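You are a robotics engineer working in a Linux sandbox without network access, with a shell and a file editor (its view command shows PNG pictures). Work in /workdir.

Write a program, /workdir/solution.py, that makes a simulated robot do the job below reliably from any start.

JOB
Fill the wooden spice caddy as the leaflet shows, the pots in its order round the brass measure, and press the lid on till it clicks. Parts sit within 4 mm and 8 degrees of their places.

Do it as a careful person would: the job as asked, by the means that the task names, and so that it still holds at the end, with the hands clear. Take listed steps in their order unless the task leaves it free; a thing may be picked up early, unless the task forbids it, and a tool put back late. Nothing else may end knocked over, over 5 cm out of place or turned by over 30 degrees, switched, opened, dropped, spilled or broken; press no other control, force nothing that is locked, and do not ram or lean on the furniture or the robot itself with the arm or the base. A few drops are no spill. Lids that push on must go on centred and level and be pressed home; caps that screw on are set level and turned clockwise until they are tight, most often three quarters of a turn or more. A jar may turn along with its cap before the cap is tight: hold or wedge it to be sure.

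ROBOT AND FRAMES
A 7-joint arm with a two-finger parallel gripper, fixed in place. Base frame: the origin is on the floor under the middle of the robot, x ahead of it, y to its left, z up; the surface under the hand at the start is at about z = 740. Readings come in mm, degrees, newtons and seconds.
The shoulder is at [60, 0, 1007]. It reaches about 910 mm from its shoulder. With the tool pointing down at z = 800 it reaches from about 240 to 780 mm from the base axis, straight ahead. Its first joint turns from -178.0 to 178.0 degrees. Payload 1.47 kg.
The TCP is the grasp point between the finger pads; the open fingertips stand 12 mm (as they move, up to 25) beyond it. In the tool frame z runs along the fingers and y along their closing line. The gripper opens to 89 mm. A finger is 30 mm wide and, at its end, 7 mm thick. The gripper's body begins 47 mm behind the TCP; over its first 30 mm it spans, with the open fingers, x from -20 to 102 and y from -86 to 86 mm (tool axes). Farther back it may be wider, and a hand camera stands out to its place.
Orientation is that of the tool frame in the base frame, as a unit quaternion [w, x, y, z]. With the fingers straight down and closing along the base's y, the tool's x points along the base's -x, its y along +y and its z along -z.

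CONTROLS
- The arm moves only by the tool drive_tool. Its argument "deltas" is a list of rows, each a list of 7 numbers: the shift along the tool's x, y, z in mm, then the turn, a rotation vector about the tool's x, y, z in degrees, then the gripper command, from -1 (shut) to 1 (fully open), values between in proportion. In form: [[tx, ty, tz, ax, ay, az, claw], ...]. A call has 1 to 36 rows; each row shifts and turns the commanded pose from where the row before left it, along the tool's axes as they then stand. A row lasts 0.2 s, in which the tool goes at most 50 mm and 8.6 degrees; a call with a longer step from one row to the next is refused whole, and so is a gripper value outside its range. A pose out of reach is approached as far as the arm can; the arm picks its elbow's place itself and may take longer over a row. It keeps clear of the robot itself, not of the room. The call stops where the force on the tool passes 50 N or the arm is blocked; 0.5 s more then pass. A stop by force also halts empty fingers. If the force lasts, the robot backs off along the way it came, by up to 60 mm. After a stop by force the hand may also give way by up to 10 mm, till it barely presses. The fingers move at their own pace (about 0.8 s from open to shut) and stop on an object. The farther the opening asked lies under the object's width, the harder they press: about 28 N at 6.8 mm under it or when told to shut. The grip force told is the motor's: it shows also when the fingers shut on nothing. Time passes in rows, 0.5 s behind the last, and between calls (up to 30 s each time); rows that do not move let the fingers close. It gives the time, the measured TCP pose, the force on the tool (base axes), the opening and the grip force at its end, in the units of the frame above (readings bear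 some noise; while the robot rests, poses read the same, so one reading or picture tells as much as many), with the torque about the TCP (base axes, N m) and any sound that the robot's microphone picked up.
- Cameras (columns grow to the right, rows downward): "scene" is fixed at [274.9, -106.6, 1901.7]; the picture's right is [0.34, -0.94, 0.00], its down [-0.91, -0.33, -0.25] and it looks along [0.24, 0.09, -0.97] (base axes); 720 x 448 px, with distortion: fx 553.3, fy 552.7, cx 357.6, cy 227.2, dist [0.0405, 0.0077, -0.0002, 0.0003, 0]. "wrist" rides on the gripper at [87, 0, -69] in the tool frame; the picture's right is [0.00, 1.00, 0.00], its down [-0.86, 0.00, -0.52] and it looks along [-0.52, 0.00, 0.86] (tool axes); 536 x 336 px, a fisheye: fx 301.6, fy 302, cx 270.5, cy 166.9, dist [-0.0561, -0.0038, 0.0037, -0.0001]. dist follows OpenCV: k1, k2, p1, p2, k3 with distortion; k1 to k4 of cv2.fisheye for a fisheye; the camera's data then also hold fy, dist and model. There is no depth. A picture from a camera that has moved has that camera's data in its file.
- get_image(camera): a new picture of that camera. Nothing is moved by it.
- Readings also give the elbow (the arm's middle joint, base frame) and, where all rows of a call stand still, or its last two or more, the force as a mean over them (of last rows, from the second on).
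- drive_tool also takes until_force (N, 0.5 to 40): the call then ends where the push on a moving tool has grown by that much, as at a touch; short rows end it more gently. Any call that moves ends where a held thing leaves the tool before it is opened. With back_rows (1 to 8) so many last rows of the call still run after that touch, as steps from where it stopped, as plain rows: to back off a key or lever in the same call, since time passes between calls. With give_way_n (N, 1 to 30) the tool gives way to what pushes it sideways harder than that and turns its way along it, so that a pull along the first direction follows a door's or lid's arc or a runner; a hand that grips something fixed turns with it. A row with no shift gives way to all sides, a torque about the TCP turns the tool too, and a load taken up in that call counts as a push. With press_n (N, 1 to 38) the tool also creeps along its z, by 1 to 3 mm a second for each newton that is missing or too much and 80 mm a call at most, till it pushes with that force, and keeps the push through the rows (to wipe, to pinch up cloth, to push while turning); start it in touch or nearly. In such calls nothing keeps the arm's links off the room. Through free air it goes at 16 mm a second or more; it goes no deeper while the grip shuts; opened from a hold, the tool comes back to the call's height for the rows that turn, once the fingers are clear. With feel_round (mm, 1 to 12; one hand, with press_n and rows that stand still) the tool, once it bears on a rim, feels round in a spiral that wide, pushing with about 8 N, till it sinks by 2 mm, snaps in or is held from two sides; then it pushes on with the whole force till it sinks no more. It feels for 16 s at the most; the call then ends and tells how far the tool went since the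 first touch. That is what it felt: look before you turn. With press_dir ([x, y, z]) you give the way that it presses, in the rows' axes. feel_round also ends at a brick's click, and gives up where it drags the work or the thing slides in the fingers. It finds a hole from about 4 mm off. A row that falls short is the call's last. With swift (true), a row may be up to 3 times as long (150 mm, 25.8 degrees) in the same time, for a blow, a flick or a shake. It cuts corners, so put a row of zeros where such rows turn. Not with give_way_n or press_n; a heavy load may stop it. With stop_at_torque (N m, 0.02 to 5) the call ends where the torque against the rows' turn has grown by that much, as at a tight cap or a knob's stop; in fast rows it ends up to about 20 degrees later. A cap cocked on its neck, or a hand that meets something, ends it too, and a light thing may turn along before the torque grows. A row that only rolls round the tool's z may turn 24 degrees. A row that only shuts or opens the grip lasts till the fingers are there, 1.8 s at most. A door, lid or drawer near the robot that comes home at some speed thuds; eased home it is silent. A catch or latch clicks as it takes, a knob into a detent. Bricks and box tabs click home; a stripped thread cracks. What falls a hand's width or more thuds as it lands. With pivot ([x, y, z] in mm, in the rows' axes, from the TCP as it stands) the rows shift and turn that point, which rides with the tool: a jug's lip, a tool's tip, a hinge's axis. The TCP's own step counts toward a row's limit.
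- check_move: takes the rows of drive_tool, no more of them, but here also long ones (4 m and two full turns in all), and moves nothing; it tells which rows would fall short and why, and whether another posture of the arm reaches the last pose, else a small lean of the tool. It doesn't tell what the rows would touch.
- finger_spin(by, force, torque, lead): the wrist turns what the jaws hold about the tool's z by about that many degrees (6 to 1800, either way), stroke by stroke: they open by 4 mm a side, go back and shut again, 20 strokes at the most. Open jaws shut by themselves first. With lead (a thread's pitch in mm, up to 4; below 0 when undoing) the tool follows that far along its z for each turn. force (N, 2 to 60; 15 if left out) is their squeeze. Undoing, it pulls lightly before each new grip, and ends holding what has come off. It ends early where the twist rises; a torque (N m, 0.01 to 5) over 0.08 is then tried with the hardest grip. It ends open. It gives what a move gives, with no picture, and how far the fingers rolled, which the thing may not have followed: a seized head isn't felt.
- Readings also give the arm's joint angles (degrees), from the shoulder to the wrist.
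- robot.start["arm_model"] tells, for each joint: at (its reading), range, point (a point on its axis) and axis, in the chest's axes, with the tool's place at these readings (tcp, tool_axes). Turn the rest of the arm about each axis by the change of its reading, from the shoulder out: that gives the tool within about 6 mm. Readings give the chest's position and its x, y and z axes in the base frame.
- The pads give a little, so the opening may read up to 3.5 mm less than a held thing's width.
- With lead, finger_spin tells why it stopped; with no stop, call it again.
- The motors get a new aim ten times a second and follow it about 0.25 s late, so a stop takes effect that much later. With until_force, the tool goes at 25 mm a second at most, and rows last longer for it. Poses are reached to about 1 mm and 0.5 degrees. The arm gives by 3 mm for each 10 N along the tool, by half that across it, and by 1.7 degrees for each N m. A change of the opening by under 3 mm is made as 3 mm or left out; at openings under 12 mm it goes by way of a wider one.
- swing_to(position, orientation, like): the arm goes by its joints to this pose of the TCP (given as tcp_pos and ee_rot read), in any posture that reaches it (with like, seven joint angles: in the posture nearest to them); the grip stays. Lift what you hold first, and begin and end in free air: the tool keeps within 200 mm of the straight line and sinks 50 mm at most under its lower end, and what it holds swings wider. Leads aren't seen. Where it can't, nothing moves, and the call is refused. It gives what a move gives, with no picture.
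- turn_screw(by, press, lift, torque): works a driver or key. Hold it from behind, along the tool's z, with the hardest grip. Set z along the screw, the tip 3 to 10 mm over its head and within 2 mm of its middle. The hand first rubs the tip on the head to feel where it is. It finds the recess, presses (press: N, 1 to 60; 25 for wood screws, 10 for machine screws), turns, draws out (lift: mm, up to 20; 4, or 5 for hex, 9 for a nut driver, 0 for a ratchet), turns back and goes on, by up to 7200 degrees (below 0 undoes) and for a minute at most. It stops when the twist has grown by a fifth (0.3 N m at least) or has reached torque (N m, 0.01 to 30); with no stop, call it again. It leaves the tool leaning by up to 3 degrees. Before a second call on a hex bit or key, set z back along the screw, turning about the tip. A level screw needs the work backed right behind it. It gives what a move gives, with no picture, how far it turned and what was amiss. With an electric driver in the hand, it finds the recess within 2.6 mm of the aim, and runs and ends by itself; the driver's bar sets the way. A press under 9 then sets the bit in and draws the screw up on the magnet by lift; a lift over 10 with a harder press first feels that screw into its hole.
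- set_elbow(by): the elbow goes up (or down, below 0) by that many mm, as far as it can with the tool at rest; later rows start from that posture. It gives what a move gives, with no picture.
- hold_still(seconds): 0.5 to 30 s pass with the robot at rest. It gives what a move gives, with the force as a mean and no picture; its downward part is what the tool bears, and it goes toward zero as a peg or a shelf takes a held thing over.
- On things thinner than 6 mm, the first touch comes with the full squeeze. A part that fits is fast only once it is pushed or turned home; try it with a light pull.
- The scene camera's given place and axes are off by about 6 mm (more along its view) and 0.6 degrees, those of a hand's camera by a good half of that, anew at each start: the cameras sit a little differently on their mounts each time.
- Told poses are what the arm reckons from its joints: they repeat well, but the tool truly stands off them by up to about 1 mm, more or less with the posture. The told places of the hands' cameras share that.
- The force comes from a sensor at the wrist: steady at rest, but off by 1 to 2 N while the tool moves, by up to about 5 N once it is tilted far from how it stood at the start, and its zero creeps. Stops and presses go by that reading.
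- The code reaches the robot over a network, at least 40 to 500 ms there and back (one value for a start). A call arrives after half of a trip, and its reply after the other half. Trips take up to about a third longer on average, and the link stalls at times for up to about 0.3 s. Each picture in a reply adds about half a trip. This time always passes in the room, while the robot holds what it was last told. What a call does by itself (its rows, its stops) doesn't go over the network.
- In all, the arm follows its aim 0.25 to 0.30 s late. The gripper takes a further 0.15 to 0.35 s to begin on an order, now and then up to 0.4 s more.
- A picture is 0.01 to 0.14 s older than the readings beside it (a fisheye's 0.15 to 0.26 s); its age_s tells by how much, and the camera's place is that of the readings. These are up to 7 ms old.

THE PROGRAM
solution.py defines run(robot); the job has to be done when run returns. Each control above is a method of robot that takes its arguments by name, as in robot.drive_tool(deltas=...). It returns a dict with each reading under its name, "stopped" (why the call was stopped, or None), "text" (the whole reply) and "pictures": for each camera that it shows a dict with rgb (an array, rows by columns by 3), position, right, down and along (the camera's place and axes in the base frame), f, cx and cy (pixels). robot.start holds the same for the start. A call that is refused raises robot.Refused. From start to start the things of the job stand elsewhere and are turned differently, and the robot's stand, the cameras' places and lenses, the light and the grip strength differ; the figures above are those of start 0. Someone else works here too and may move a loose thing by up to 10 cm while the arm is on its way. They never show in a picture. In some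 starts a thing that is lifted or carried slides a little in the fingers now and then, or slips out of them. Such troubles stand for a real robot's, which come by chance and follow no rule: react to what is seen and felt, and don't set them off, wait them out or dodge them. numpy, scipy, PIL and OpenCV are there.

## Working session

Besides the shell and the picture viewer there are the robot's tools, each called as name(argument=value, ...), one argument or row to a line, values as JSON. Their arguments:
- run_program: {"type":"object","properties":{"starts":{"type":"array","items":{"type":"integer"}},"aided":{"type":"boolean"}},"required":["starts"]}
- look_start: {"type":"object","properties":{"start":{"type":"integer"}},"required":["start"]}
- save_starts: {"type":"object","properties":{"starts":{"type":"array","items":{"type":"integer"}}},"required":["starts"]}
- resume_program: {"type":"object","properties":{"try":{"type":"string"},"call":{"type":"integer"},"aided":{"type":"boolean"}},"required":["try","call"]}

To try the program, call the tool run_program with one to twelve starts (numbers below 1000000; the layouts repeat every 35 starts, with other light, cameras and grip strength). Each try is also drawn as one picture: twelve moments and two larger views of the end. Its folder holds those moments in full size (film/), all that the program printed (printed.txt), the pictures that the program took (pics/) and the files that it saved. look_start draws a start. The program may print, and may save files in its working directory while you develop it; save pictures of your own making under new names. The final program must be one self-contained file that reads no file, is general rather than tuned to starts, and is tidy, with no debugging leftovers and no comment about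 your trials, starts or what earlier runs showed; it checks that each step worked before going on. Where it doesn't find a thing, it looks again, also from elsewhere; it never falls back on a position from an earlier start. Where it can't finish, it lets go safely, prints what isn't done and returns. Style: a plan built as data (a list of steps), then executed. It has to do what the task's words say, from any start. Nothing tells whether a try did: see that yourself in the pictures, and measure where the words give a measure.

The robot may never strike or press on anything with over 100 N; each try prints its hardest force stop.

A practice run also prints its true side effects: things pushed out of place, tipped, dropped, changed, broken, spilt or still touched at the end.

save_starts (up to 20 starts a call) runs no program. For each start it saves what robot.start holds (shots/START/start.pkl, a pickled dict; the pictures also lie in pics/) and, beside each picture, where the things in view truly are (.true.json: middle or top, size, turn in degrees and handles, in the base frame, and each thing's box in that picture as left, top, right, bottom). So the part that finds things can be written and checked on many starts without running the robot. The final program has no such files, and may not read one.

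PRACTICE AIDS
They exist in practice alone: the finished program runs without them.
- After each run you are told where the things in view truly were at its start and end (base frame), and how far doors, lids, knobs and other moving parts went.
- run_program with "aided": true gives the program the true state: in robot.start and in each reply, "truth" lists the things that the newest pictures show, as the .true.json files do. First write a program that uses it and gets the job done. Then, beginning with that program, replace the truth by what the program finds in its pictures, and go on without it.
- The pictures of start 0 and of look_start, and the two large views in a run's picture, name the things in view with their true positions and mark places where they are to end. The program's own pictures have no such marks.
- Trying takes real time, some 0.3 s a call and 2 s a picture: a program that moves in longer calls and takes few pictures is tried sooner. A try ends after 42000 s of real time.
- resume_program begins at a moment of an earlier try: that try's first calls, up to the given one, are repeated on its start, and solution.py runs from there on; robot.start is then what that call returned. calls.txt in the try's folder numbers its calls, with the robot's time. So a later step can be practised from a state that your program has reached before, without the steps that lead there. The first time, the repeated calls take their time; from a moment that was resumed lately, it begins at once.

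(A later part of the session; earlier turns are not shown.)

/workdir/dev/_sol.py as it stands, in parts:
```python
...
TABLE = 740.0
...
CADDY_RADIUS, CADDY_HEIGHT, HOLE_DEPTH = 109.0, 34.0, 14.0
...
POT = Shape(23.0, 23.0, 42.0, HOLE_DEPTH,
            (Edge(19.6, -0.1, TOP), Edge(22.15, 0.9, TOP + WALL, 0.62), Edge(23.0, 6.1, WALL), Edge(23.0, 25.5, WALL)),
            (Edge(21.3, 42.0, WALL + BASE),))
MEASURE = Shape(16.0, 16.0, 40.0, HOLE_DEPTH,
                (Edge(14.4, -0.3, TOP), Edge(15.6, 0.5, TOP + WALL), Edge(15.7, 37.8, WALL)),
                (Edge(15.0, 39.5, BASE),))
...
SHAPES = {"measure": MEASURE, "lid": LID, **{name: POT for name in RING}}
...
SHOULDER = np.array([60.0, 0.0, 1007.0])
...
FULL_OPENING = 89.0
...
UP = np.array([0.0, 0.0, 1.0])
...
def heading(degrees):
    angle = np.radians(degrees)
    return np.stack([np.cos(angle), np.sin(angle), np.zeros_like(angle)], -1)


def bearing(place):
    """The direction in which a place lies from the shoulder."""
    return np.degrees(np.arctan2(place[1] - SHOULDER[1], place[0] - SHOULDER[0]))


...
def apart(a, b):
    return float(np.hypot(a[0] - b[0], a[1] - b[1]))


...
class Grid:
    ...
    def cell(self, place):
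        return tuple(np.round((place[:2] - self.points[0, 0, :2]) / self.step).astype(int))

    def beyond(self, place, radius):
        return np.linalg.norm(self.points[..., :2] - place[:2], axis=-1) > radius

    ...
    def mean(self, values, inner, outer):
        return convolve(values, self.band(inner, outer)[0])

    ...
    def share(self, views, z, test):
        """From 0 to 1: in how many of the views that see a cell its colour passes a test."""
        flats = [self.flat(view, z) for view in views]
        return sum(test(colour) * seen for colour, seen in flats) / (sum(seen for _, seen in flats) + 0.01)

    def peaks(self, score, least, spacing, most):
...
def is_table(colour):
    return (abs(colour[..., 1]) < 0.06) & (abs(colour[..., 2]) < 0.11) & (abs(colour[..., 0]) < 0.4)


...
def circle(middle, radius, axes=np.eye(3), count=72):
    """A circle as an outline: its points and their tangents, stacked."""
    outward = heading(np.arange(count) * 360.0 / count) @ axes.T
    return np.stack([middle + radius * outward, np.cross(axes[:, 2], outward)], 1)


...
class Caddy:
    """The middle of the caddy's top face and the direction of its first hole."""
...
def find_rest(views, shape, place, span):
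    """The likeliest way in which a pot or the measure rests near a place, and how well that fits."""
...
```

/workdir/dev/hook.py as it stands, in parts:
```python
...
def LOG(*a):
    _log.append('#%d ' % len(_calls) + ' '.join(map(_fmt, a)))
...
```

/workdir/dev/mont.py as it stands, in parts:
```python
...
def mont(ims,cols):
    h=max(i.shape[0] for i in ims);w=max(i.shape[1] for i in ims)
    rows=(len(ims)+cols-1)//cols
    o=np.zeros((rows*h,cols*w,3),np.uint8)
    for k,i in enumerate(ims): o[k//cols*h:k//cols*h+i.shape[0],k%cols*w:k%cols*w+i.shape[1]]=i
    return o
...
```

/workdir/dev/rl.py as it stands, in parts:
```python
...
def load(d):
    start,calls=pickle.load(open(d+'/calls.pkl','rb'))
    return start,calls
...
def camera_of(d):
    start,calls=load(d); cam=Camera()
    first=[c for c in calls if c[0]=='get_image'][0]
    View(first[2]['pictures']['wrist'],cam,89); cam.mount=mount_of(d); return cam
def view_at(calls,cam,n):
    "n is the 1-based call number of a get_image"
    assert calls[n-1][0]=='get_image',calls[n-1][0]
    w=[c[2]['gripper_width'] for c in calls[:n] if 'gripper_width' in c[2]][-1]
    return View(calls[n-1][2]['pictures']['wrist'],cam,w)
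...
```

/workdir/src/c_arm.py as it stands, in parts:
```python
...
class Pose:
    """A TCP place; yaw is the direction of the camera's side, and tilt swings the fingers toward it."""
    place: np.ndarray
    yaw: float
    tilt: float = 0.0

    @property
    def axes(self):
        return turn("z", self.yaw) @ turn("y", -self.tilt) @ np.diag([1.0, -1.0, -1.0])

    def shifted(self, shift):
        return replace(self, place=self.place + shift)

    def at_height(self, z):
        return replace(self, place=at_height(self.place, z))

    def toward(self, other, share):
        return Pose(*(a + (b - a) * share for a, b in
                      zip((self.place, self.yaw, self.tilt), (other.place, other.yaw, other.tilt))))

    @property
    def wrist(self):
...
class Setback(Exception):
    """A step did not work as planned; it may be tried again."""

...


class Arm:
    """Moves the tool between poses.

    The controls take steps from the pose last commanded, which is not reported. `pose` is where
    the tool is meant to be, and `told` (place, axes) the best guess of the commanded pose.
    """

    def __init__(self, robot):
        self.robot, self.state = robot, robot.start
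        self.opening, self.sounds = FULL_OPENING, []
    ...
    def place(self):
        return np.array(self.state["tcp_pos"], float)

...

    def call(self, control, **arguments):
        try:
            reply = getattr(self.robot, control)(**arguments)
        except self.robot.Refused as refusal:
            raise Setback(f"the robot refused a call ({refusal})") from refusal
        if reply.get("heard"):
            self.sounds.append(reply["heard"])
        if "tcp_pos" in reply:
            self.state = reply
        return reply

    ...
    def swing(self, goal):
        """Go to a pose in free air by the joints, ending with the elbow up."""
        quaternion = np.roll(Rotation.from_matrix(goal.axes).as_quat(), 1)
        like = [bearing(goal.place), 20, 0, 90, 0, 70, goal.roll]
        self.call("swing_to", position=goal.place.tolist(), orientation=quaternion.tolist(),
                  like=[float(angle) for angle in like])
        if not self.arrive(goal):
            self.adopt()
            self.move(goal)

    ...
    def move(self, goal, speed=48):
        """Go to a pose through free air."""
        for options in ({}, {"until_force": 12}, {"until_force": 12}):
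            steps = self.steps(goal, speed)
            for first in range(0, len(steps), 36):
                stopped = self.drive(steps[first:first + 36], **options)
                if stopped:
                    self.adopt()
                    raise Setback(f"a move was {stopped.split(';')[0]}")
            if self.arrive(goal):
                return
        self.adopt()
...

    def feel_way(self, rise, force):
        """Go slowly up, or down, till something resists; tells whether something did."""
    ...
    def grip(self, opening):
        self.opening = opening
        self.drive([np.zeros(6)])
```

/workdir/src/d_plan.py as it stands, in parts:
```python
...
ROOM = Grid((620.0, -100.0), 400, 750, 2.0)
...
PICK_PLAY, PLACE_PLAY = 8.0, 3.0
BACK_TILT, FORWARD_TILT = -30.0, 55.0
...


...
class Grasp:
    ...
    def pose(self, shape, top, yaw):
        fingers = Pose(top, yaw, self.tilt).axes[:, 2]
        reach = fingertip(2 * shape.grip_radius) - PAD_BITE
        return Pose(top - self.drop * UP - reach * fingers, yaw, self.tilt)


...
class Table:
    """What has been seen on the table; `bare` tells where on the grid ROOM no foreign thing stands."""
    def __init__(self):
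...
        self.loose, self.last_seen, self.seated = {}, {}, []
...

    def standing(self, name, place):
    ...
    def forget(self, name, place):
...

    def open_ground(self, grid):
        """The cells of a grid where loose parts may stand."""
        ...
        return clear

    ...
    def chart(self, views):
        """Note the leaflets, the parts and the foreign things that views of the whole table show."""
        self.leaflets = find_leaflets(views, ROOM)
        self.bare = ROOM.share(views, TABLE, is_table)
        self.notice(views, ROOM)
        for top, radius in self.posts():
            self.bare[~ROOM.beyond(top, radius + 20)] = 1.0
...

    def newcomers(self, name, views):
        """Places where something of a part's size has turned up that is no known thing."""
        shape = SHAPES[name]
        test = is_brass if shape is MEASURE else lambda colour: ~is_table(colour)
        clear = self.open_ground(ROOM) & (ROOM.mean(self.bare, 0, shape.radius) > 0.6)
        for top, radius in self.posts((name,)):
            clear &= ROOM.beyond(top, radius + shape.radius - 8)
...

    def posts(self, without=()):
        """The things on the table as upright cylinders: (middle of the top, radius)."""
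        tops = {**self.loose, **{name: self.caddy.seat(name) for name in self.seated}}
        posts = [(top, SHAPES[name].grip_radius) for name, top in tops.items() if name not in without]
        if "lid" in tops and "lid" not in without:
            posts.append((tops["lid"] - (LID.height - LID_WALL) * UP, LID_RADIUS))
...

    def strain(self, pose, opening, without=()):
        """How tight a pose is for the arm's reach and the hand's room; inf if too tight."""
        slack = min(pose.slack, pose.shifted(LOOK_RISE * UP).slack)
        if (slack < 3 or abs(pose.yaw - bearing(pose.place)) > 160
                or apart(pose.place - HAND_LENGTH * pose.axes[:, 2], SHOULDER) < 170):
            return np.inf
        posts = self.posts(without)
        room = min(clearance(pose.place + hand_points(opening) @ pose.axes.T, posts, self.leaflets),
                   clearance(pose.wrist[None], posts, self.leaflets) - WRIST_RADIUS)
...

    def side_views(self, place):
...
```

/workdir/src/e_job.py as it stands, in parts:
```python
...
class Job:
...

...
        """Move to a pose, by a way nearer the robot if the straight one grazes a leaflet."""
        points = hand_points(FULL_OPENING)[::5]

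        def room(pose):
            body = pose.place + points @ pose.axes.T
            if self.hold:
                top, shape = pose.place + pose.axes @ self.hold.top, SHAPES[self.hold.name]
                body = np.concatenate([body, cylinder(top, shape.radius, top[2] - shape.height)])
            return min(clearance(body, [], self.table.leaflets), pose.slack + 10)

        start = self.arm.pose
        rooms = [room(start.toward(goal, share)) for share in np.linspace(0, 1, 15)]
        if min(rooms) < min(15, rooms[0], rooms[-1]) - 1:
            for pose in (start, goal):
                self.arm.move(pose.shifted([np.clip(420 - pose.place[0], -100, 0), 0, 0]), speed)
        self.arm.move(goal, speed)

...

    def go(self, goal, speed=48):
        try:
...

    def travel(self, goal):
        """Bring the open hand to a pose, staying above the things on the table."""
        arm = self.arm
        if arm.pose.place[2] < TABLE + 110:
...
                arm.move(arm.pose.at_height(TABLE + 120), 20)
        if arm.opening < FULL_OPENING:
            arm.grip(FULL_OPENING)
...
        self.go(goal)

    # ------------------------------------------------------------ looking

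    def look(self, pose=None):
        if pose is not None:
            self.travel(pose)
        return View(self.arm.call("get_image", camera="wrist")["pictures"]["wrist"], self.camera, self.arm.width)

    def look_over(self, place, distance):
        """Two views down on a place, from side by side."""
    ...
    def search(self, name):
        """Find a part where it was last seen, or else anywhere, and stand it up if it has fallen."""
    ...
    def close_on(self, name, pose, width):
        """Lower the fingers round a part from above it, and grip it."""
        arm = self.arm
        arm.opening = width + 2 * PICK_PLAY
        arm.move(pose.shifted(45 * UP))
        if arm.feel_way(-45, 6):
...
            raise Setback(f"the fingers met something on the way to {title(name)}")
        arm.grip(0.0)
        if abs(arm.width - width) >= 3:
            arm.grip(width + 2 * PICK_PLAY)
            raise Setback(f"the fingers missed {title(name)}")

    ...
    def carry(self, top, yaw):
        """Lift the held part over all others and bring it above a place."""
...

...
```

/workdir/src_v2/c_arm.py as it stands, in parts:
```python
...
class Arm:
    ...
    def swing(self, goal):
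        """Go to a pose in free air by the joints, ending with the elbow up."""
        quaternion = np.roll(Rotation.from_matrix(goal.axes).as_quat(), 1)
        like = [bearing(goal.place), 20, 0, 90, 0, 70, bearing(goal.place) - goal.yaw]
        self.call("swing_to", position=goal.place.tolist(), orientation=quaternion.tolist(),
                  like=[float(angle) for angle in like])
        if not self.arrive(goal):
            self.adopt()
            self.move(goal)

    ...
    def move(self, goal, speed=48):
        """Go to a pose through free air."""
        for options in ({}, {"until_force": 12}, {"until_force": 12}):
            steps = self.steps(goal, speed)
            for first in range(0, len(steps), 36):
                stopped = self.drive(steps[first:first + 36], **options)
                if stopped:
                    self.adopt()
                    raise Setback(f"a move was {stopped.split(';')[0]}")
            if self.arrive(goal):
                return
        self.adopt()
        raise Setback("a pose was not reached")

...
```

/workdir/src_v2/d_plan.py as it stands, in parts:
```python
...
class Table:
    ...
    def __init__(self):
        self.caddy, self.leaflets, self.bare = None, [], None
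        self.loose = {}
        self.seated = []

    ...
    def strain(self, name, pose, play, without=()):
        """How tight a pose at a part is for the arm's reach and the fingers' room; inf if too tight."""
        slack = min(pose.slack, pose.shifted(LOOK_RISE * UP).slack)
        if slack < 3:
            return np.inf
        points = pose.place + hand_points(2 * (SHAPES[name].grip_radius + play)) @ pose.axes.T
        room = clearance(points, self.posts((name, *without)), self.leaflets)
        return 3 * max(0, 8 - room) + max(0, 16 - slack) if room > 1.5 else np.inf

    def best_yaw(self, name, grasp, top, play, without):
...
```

View /workdir/viz/a.png

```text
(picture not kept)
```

```bash
cd /workdir
python3 - <<'E'
p='/workdir/src/c_arm.py'; s=open(p).read()
s=s.replace('''    @property
    def slack(self):''','''    @property
    def roll(self):
        """The last joint's reading when the wrist stands so."""
        x, y, _ = (self.wrist - self.place) @ self.axes
        return np.degrees(np.arctan2(y, -x))

    @property
    def slack(self):''')
s=s.replace('''class Arm:
''','''class OutOfReach(Setback):
    """The arm's present posture does not get the tool to a pose."""


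class Arm:
''')
s=s.replace('''    def call(self, control''','''    @property
    def awkward(self):
        """Whether the elbow has drifted aside or the wrist has turned over, which costs reach."""
        joints = self.state["joint angles"]
        return abs(joints[0] - bearing(self.place)) > 40 or abs(joints[6] - self.pose.roll) > 80

    def call(self, control''')
s=s.replace('raise Setback("a pose was not reached")','raise OutOfReach("a pose was not reached")')
s=s.replace("0, 70, bearing(goal.place) - goal.yaw]","0, 70, goal.roll]")
open(p,'w').write(s)

p='/workdir/src/e_job.py'; s=open(p).read()
s=s.replace('''    def go(self, goal, speed=48):
        """Move to a pose, by''','''    def glide(self, goal, speed=48):
        """Move to a pose, by''')
a=s.index('    def travel('); b=s.index('    # ------------------------------------------------------------ looking')
s=s[:a]+'''    def unwind(self):
        """Rise into free air, and there bring the arm to its easiest posture."""
        side = bearing(self.arm.place)
        ready = Pose(at_height(SHOULDER + 520 * heading(side), TABLE + 290), side, 10.0)
        LOG('unwind', self.arm.state['joint angles'], self.arm.pose)
        with suppress(OutOfReach):
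            self.glide(replace(self.arm.pose, place=ready.place))
        self.arm.swing(ready)

    def go(self, goal, speed=48):
        try:
            self.glide(goal, speed)
        except OutOfReach:
            self.unwind()
            self.glide(goal, speed)

    def travel(self, goal):
        """Bring the open hand to a pose, staying above the things on the table."""
        arm = self.arm
        if arm.pose.place[2] < TABLE + 110:
            with suppress(OutOfReach):
                arm.move(arm.pose.at_height(TABLE + 120), 20)
        if arm.opening < FULL_OPENING:
            arm.grip(FULL_OPENING)
        if arm.awkward:
            self.unwind()
        self.go(goal)

'''+s[b:]
s=s.replace('''        if arm.feel_way(-45, 6):
''','''        if arm.feel_way(-45, 6):
            self.table.blocked.append(pose)
''')
open(p,'w').write(s)

p='/workdir/src/d_plan.py'; s=open(p).read()
s=s.replace('''        self.caddy, self.leaflets, self.bare = None, [], None
        self.loose, self.last_seen, self.seated = {}, {}, []
''','''        self.caddy, self.leaflets, self.bare, self.foreign = None, [], None, []
        self.loose, self.last_seen, self.seated = {}, {}, []
        self.blocked = []
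''')
s=s.replace('''            self.bare[~ROOM.beyond(top, radius + 20)] = 1.0
''','''            self.bare[~ROOM.beyond(top, radius + 20)] = 1.0
        island = ROOM.mean(self.bare, 75, 95) > 0.55
        for radius, height in ((45.0, TALL_THING), (27.0, FLAT_THING)):
            spots = ROOM.peaks(ROOM.mean(1 - self.bare, 0, 0.85 * radius) * island, 0.7, 2 * radius, 12)
            self.foreign += [(place + (TABLE + height) * UP, radius) for place, _ in spots]
''')
s=s.replace("BACK_TILT, FORWARD_TILT = -30.0, 55.0\n","BACK_TILT, FORWARD_TILT = -30.0, 55.0\nFLAT_THING, TALL_THING = 15.0, 220.0\n")
s=s.replace("        return posts + [(self.caddy.top, CADDY_RADIUS)]","        return posts + [(self.caddy.top, CADDY_RADIUS)] + self.foreign")
a=s.index('    def newcomers('); b=s.index('    def posts(')
s=s[:a]+'''    def newcomers(self, name, views):
        """Places where something of a part's size has turned up that is no known thing."""
        shape = SHAPES[name]
        test = is_brass if shape is MEASURE else lambda colour: ~is_table(colour)
        clear = self.open_ground(ROOM) & (ROOM.mean(self.bare, 0, shape.radius) > 0.6)
        for top, radius in self.posts((name,)):
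            clear &= ROOM.beyond(top, radius + shape.radius - 8)
        odd = ROOM.share(views, TABLE + shape.radius, test)
        blobs = ROOM.mean(odd, 0, shape.radius) - 0.5 * ROOM.mean(odd, 1.5 * shape.radius, 2.5 * shape.radius)
        blobs *= blobs >= cv2.dilate(blobs, np.ones((7, 7)))
        return [at_height(place, TABLE + shape.radius) for place, _ in ROOM.peaks(blobs * clear, 0.08, 30, 12)]

'''+s[b:]
s=s.replace('''        return 3 * max(0, 8 - room) + max(0, 16 - slack) if room > 1.5 else np.inf
''','''        tried = sum(apart(pose.place, old.place) < 15 and abs(pose.yaw - old.yaw) < 30 for old in self.blocked)
        return 3 * max(0, 8 - room) + max(0, 16 - slack) + 40 * tried if room > 1.5 else np.inf
''')
open(p,'w').write(s)
E
cd dev; cat > t20.py <<'E'
from rl import *
import re
def table_of(d,n=None):
    s,c=load(d); cam=camera_of(d); t=Table()
    l=[l for l in open(d+'/log.txt') if ' calib ' in l][0]; k=int(l.split()[0][1:])
    m=re.search(r'\(\[(.*?)\] (\S+)\)',l); t.caddy=Caddy(np.array(m[1].split(),float),float(m[2]))
    im=[i+1 for i in range(k) if c[i][0]=='get_image']
    t.chart([view_at(c,cam,i) for i in im[:-3]])
    return s,c,cam,t
if __name__=='__main__':
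  ims=[]
  for d in sorted(glob.glob('../runs/017*')):
    s,c,cam,t=table_of(d)
    print(d[8:],len(t.loose),len(t.leaflets),[(int(p[0]),int(p[1]),int(r)) for p,r in t.foreign])
    im=cv2.cvtColor((t.bare*255).astype(np.uint8),cv2.COLOR_GRAY2BGR)
    for p,r in t.posts(): cv2.circle(im,tuple(int(x) for x in ROOM.cell(p)[::-1]),int(r/2),(0,0,255) if p[2]>900 else (0,160,0),2)
    ims.append(cv2.resize(im[::-1,::-1],None,fx=0.7,fy=0.7,interpolation=cv2.INTER_AREA))
    if d.endswith('29'):
        t.forget('beige',t.loose['beige']); t.loose.pop('measure'); t.seated.append('measure')
        V=[view_at(c,cam,n) for n in (45,47)]
        for p in t.newcomers('beige',V): print('  cand',p,find_rest(V,POT,p,14))
  cv2.imwrite('../viz/a.png',mont(ims[:9],3))
E
python3 t20.py
```

```text
017_start13 9 3 [(910, -268, 45), (810, -218, 45), (732, 478, 45), (542, 490, 45), (242, -288, 27), (538, 486, 27), (724, 474, 27), (914, -268, 27), (554, 580, 27), (636, 488, 27), (806, -218, 27), (944, -314, 27), (796, 46, 27), (726, 608, 27), (418, -444, 27), (838, -264, 27)]
017_start15 9 3 [(604, 270, 45), (828, 330, 45), (256, 94, 45), (688, 576, 45), (732, 76, 45), (804, -614, 45), (714, 406, 45), (546, 88, 45), (254, 82, 27), (540, 78, 27), (588, 254, 27), (588, 310, 27), (678, 570, 27), (710, 398, 27), (724, 68, 27), (812, 314, 27), (556, 502, 27), (800, -606, 27), (656, 490, 27), (554, 174, 27)]
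017_start18 9 2 [(816, -184, 45), (732, 478, 45), (542, 490, 45), (240, -260, 45), (242, -266, 27), (538, 482, 27), (722, 476, 27), (812, -186, 27), (554, 578, 27), (636, 486, 27), (800, 84, 27), (846, -230, 27), (726, 602, 27), (898, -256, 27)]
017_start20 9 1 [(662, 614, 45), (866, -244, 45), (780, 424, 45), (592, 436, 45), (590, 426, 27), (658, 624, 27), (774, 416, 27), (606, 524, 27), (864, -244, 27), (686, 434, 27), (852, 34, 27), (780, 550, 27), (894, -290, 27), (862, 150, 27)]
017_start21 9 3 [(262, 80, 45), (604, 272, 45), (834, 338, 45), (920, -710, 45), (686, 578, 45), (836, -824, 45), (730, 78, 45), (716, 408, 45), (812, -586, 45), (546, 90, 45), (262, 72, 27), (540, 80, 27), (588, 256, 27), (588, 312, 27), (678, 570, 27), (710, 400, 27), (730, 82, 27), (812, 348, 27), (824, -826, 27), (896, -706, 27), (860, 318, 27), (554, 502, 27)]
017_start22 9 1 [(654, 570, 45), (870, -348, 45), (782, 374, 45), (902, 606, 45), (594, 388, 45), (590, 380, 27), (638, 554, 27), (644, 608, 27), (774, 372, 27), (860, -336, 27), (606, 476, 27), (686, 386, 27), (906, 606, 27), (888, -384, 27), (846, -66, 27), (780, 502, 27), (856, 50, 27)]
017_start27 9 3 [(818, -86, 45), (732, 578, 45), (252, -152, 45), (542, 590, 45), (252, -146, 27), (538, 584, 27), (722, 576, 27), (812, -92, 27), (800, 186, 27), (634, 576, 27), (810, 300, 27)]
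017_start29 9 1 [(656, 572, 45), (784, 376, 45), (862, -290, 45), (594, 392, 45), (856, -14, 45), (882, 608, 45), (590, 382, 27), (640, 556, 27), (642, 610, 27), (774, 374, 27), (606, 478, 27), (862, -290, 27), (686, 386, 27), (856, -14, 27), (870, 608, 27), (892, -336, 27), (780, 500, 27), (862, 96, 27)]
  cand [730. 210. 763.] (Rest(middle=array([730., 222., 763.]), yaw=96, lean=90), np.float64(0.4014338551674138))
  cand [690. 450. 763.] (Rest(middle=array([704., 456., 763.]), yaw=222, lean=90), np.float64(0.13722793422246252))
  cand [558. 540. 763.] (Rest(middle=array([552., 554., 763.]), yaw=330, lean=90), np.float64(0.09945124577088821))
017_start3 9 1 [(656, 570, 45), (872, -298, 45), (784, 378, 45), (594, 392, 45), (906, 608, 45), (854, -22, 45), (590, 386, 27), (640, 556, 27), (644, 610, 27), (774, 374, 27), (606, 478, 27), (688, 386, 27), (866, -288, 27), (250, -296, 27), (878, 608, 27), (854, -22, 27), (862, 96, 27), (780, 494, 27)]
017_start7 9 3 [(604, 274, 45), (834, 332, 45), (916, -704, 45), (688, 582, 45), (262, 124, 45), (736, 74, 45), (812, -582, 45), (716, 410, 45), (806, -338, 45), (546, 92, 45), (262, 124, 27), (542, 82, 27), (588, 274, 27), (620, 318, 27), (678, 580, 27), (710, 404, 27), (724, 76, 27), (814, 346, 27), (860, 316, 27), (904, -698, 27), (556, 504, 27), (814, -590, 27)]
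```

View /workdir/viz/a.png

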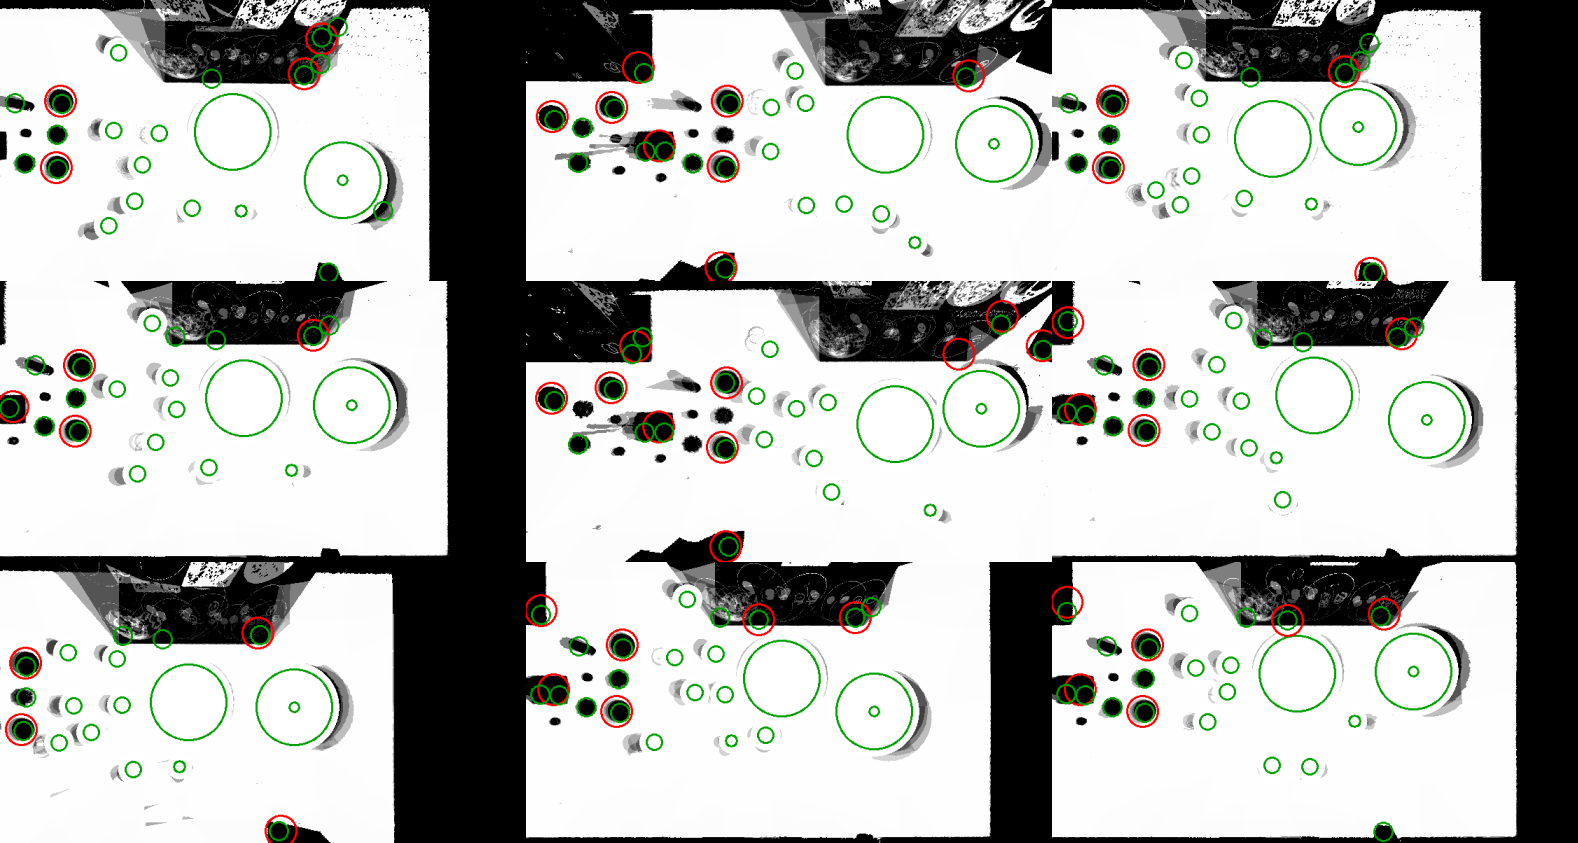

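```bash
cd /workdir; ls; wc -l src/*.py; cat src/a_head.py
```

```text
dev
pics
runs
shots
solution.py
src
src_v1
src_v2
start0
viz
  146 src/a_head.py
  487 src/b_see.py
  204 src/c_arm.py
  195 src/d_plan.py
  446 src/e_job.py
 1478 total
"""Fill the wooden spice caddy as its leaflet shows and press the lid on.

Lengths are in mm, angles in degrees, forces in newtons, places in the base frame.
Everything is found with the wrist camera, whose mounting is calibrated on the caddy.
"""
from contextlib import suppress
from dataclasses import dataclass, replace
from functools import cached_property, lru_cache
from itertools import chain, product

import cv2
import numpy as np
from scipy.optimize import least_squares, linear_sum_assignment
from scipy.spatial.transform import Rotation

# ---------------------------------------------------------------- the job

# The leaflet's view from above, anticlockwise from the front.
RING = ["yellow", "red", "white", "green", "black", "beige", "brown"]
FILLING = ["measure", *RING]

# ---------------------------------------------------------------- the things

TABLE = 740.0
MOVED_AT_MOST = 130.0
CADDY_RADIUS, CADDY_HEIGHT, HOLE_DEPTH = 109.0, 34.0, 14.0
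RING_RADIUS, POT_HOLE, MEASURE_HOLE = 71.7, 24.1, 17.1
LID_RADIUS, LID_WALL = 108.5, 45.0
LEAFLET_WIDTH, LEAFLET_DEPTH, LEAFLET_HEIGHT, LEAFLET_LEAN = 420.0, 193.0, 265.0, 27.0


@dataclass(frozen=True)
class Edge:
    """A circle that borders some faces of a part; a rounded edge seems to lie `bulge` outside its core."""
    radius: float
    depth: float
    faces: tuple
    bulge: float = 0.0


@dataclass(frozen=True)
class Shape:
    """A round part, how far it sinks onto the caddy, its edges, and those that show once it has fallen."""
    grip_radius: float
    radius: float
    height: float
    overlap: float
    edges: tuple
    base_edges: tuple = ()

    @property
    def rim(self):
        """The same part with only the edges of its top, which nothing hides in the caddy."""
        return replace(self, edges=self.edges[:2])


TOP, WALL, BASE = ("top",), ("wall",), ("base",)
POT = Shape(23.0, 23.0, 42.0, HOLE_DEPTH,
            (Edge(19.6, -0.1, TOP), Edge(22.15, 0.9, TOP + WALL, 0.62), Edge(23.0, 6.1, WALL), Edge(23.0, 25.5, WALL)),
            (Edge(21.3, 42.0, WALL + BASE),))
MEASURE = Shape(16.0, 16.0, 40.0, HOLE_DEPTH,
                (Edge(14.4, -0.3, TOP), Edge(15.6, 0.5, TOP + WALL), Edge(15.7, 37.8, WALL)),
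                (Edge(15.0, 39.5, BASE),))
LID = Shape(15.0, LID_RADIUS, 74.0, 7.0, (Edge(105.85, 30.65, TOP, 2.6), Edge(96.2, 29.75, TOP)))
SHAPES = {"measure": MEASURE, "lid": LID, **{name: POT for name in RING}}

# Colours are (lightness, red - green, green - blue) in logarithms, less those of the table.
SPICES = {
    "yellow": (-0.17, 0.12, 0.89),
    "red": (-0.49, 0.66, -0.04),
    "white": (0.44, -0.13, -0.21),
    "green": (-0.31, -0.32, 0.36),
    "black": (-0.79, -0.05, -0.23),
    "beige": (0.07, -0.02, 0.08),
    "brown": (-0.52, 0.13, 0.03),
}

# ---------------------------------------------------------------- the robot

SHOULDER = np.array([60.0, 0.0, 1007.0])
ARM_LENGTH, WRIST_OFFSET, WRIST_RADIUS, HAND_LENGTH = 648.7, 76.0, 50.0, 246.8
FULL_OPENING = 89.0
CAMERA_PLACE = np.array([87.0, 0.0, -69.0])
CAMERA_LEAN = 31.1
UP = np.array([0.0, 0.0, 1.0])


def title(name):
    return f"the {name} pot" if name in RING else f"the {name}"


def turn(axis, degrees):
    return Rotation.from_euler(axis, degrees, degrees=True).as_matrix()


def spin(vector):
    return Rotation.from_rotvec(np.radians(vector)).as_matrix()


def unit(vectors):
    return vectors / (np.linalg.norm(vectors, axis=-1, keepdims=True) + 1e-9)


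def heading(degrees):
    angle = np.radians(degrees)
    return np.stack([np.cos(angle), np.sin(angle), np.zeros_like(angle)], -1)


def bearing(place):
    """The direction in which a place lies from the shoulder."""
    return np.degrees(np.arctan2(place[1] - SHOULDER[1], place[0] - SHOULDER[0]))


def wrap(angle, about=0.0):
    """The same direction, within half a turn of another."""
    return about + (angle - about + 180) % 360 - 180


def at_height(place, z):
    return np.array([place[0], place[1], z], float)


def apart(a, b):
    return float(np.hypot(a[0] - b[0], a[1] - b[1]))


def fingertip(opening):
    """How far beyond the TCP the fingers end; their linkage swings forward as they shut."""
    return np.sqrt(55.0 ** 2 - (opening / 2 - 9.0) ** 2) - 30.0


def hand_boxes(opening):
    """The hand as boxes (x, y and z spans) in the tool frame; the first eight are the fingers."""
    pad, tip = opening / 2, fingertip(opening)
    finger = [((-15, 15), (pad, pad + 7), (tip - 12, tip)),
              ((-15, 15), (pad, pad + 14), (tip - 38, tip - 12)),
              ((-15, 15), (pad - 2, pad + 22), (-47, tip - 36)),
              ((-8, 8), (pad, 52 + 0.38 * opening), (-95, -42))]
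    mirrored = [(x, (-y[1], -y[0]), z) for x, y, z in finger]
    return finger + mirrored + [((-22, 22), (-52, 52), (-90, -47)),
                                ((-37, 37), (-52, 52), (-150, -90)),
                                ((-56, -25), (-18, 18), (-135, -85)),
                                ((78, 112), (-18, 18), (-105, -58)),
                                ((-50, 50), (-50, 50), (-290, -150))]
```

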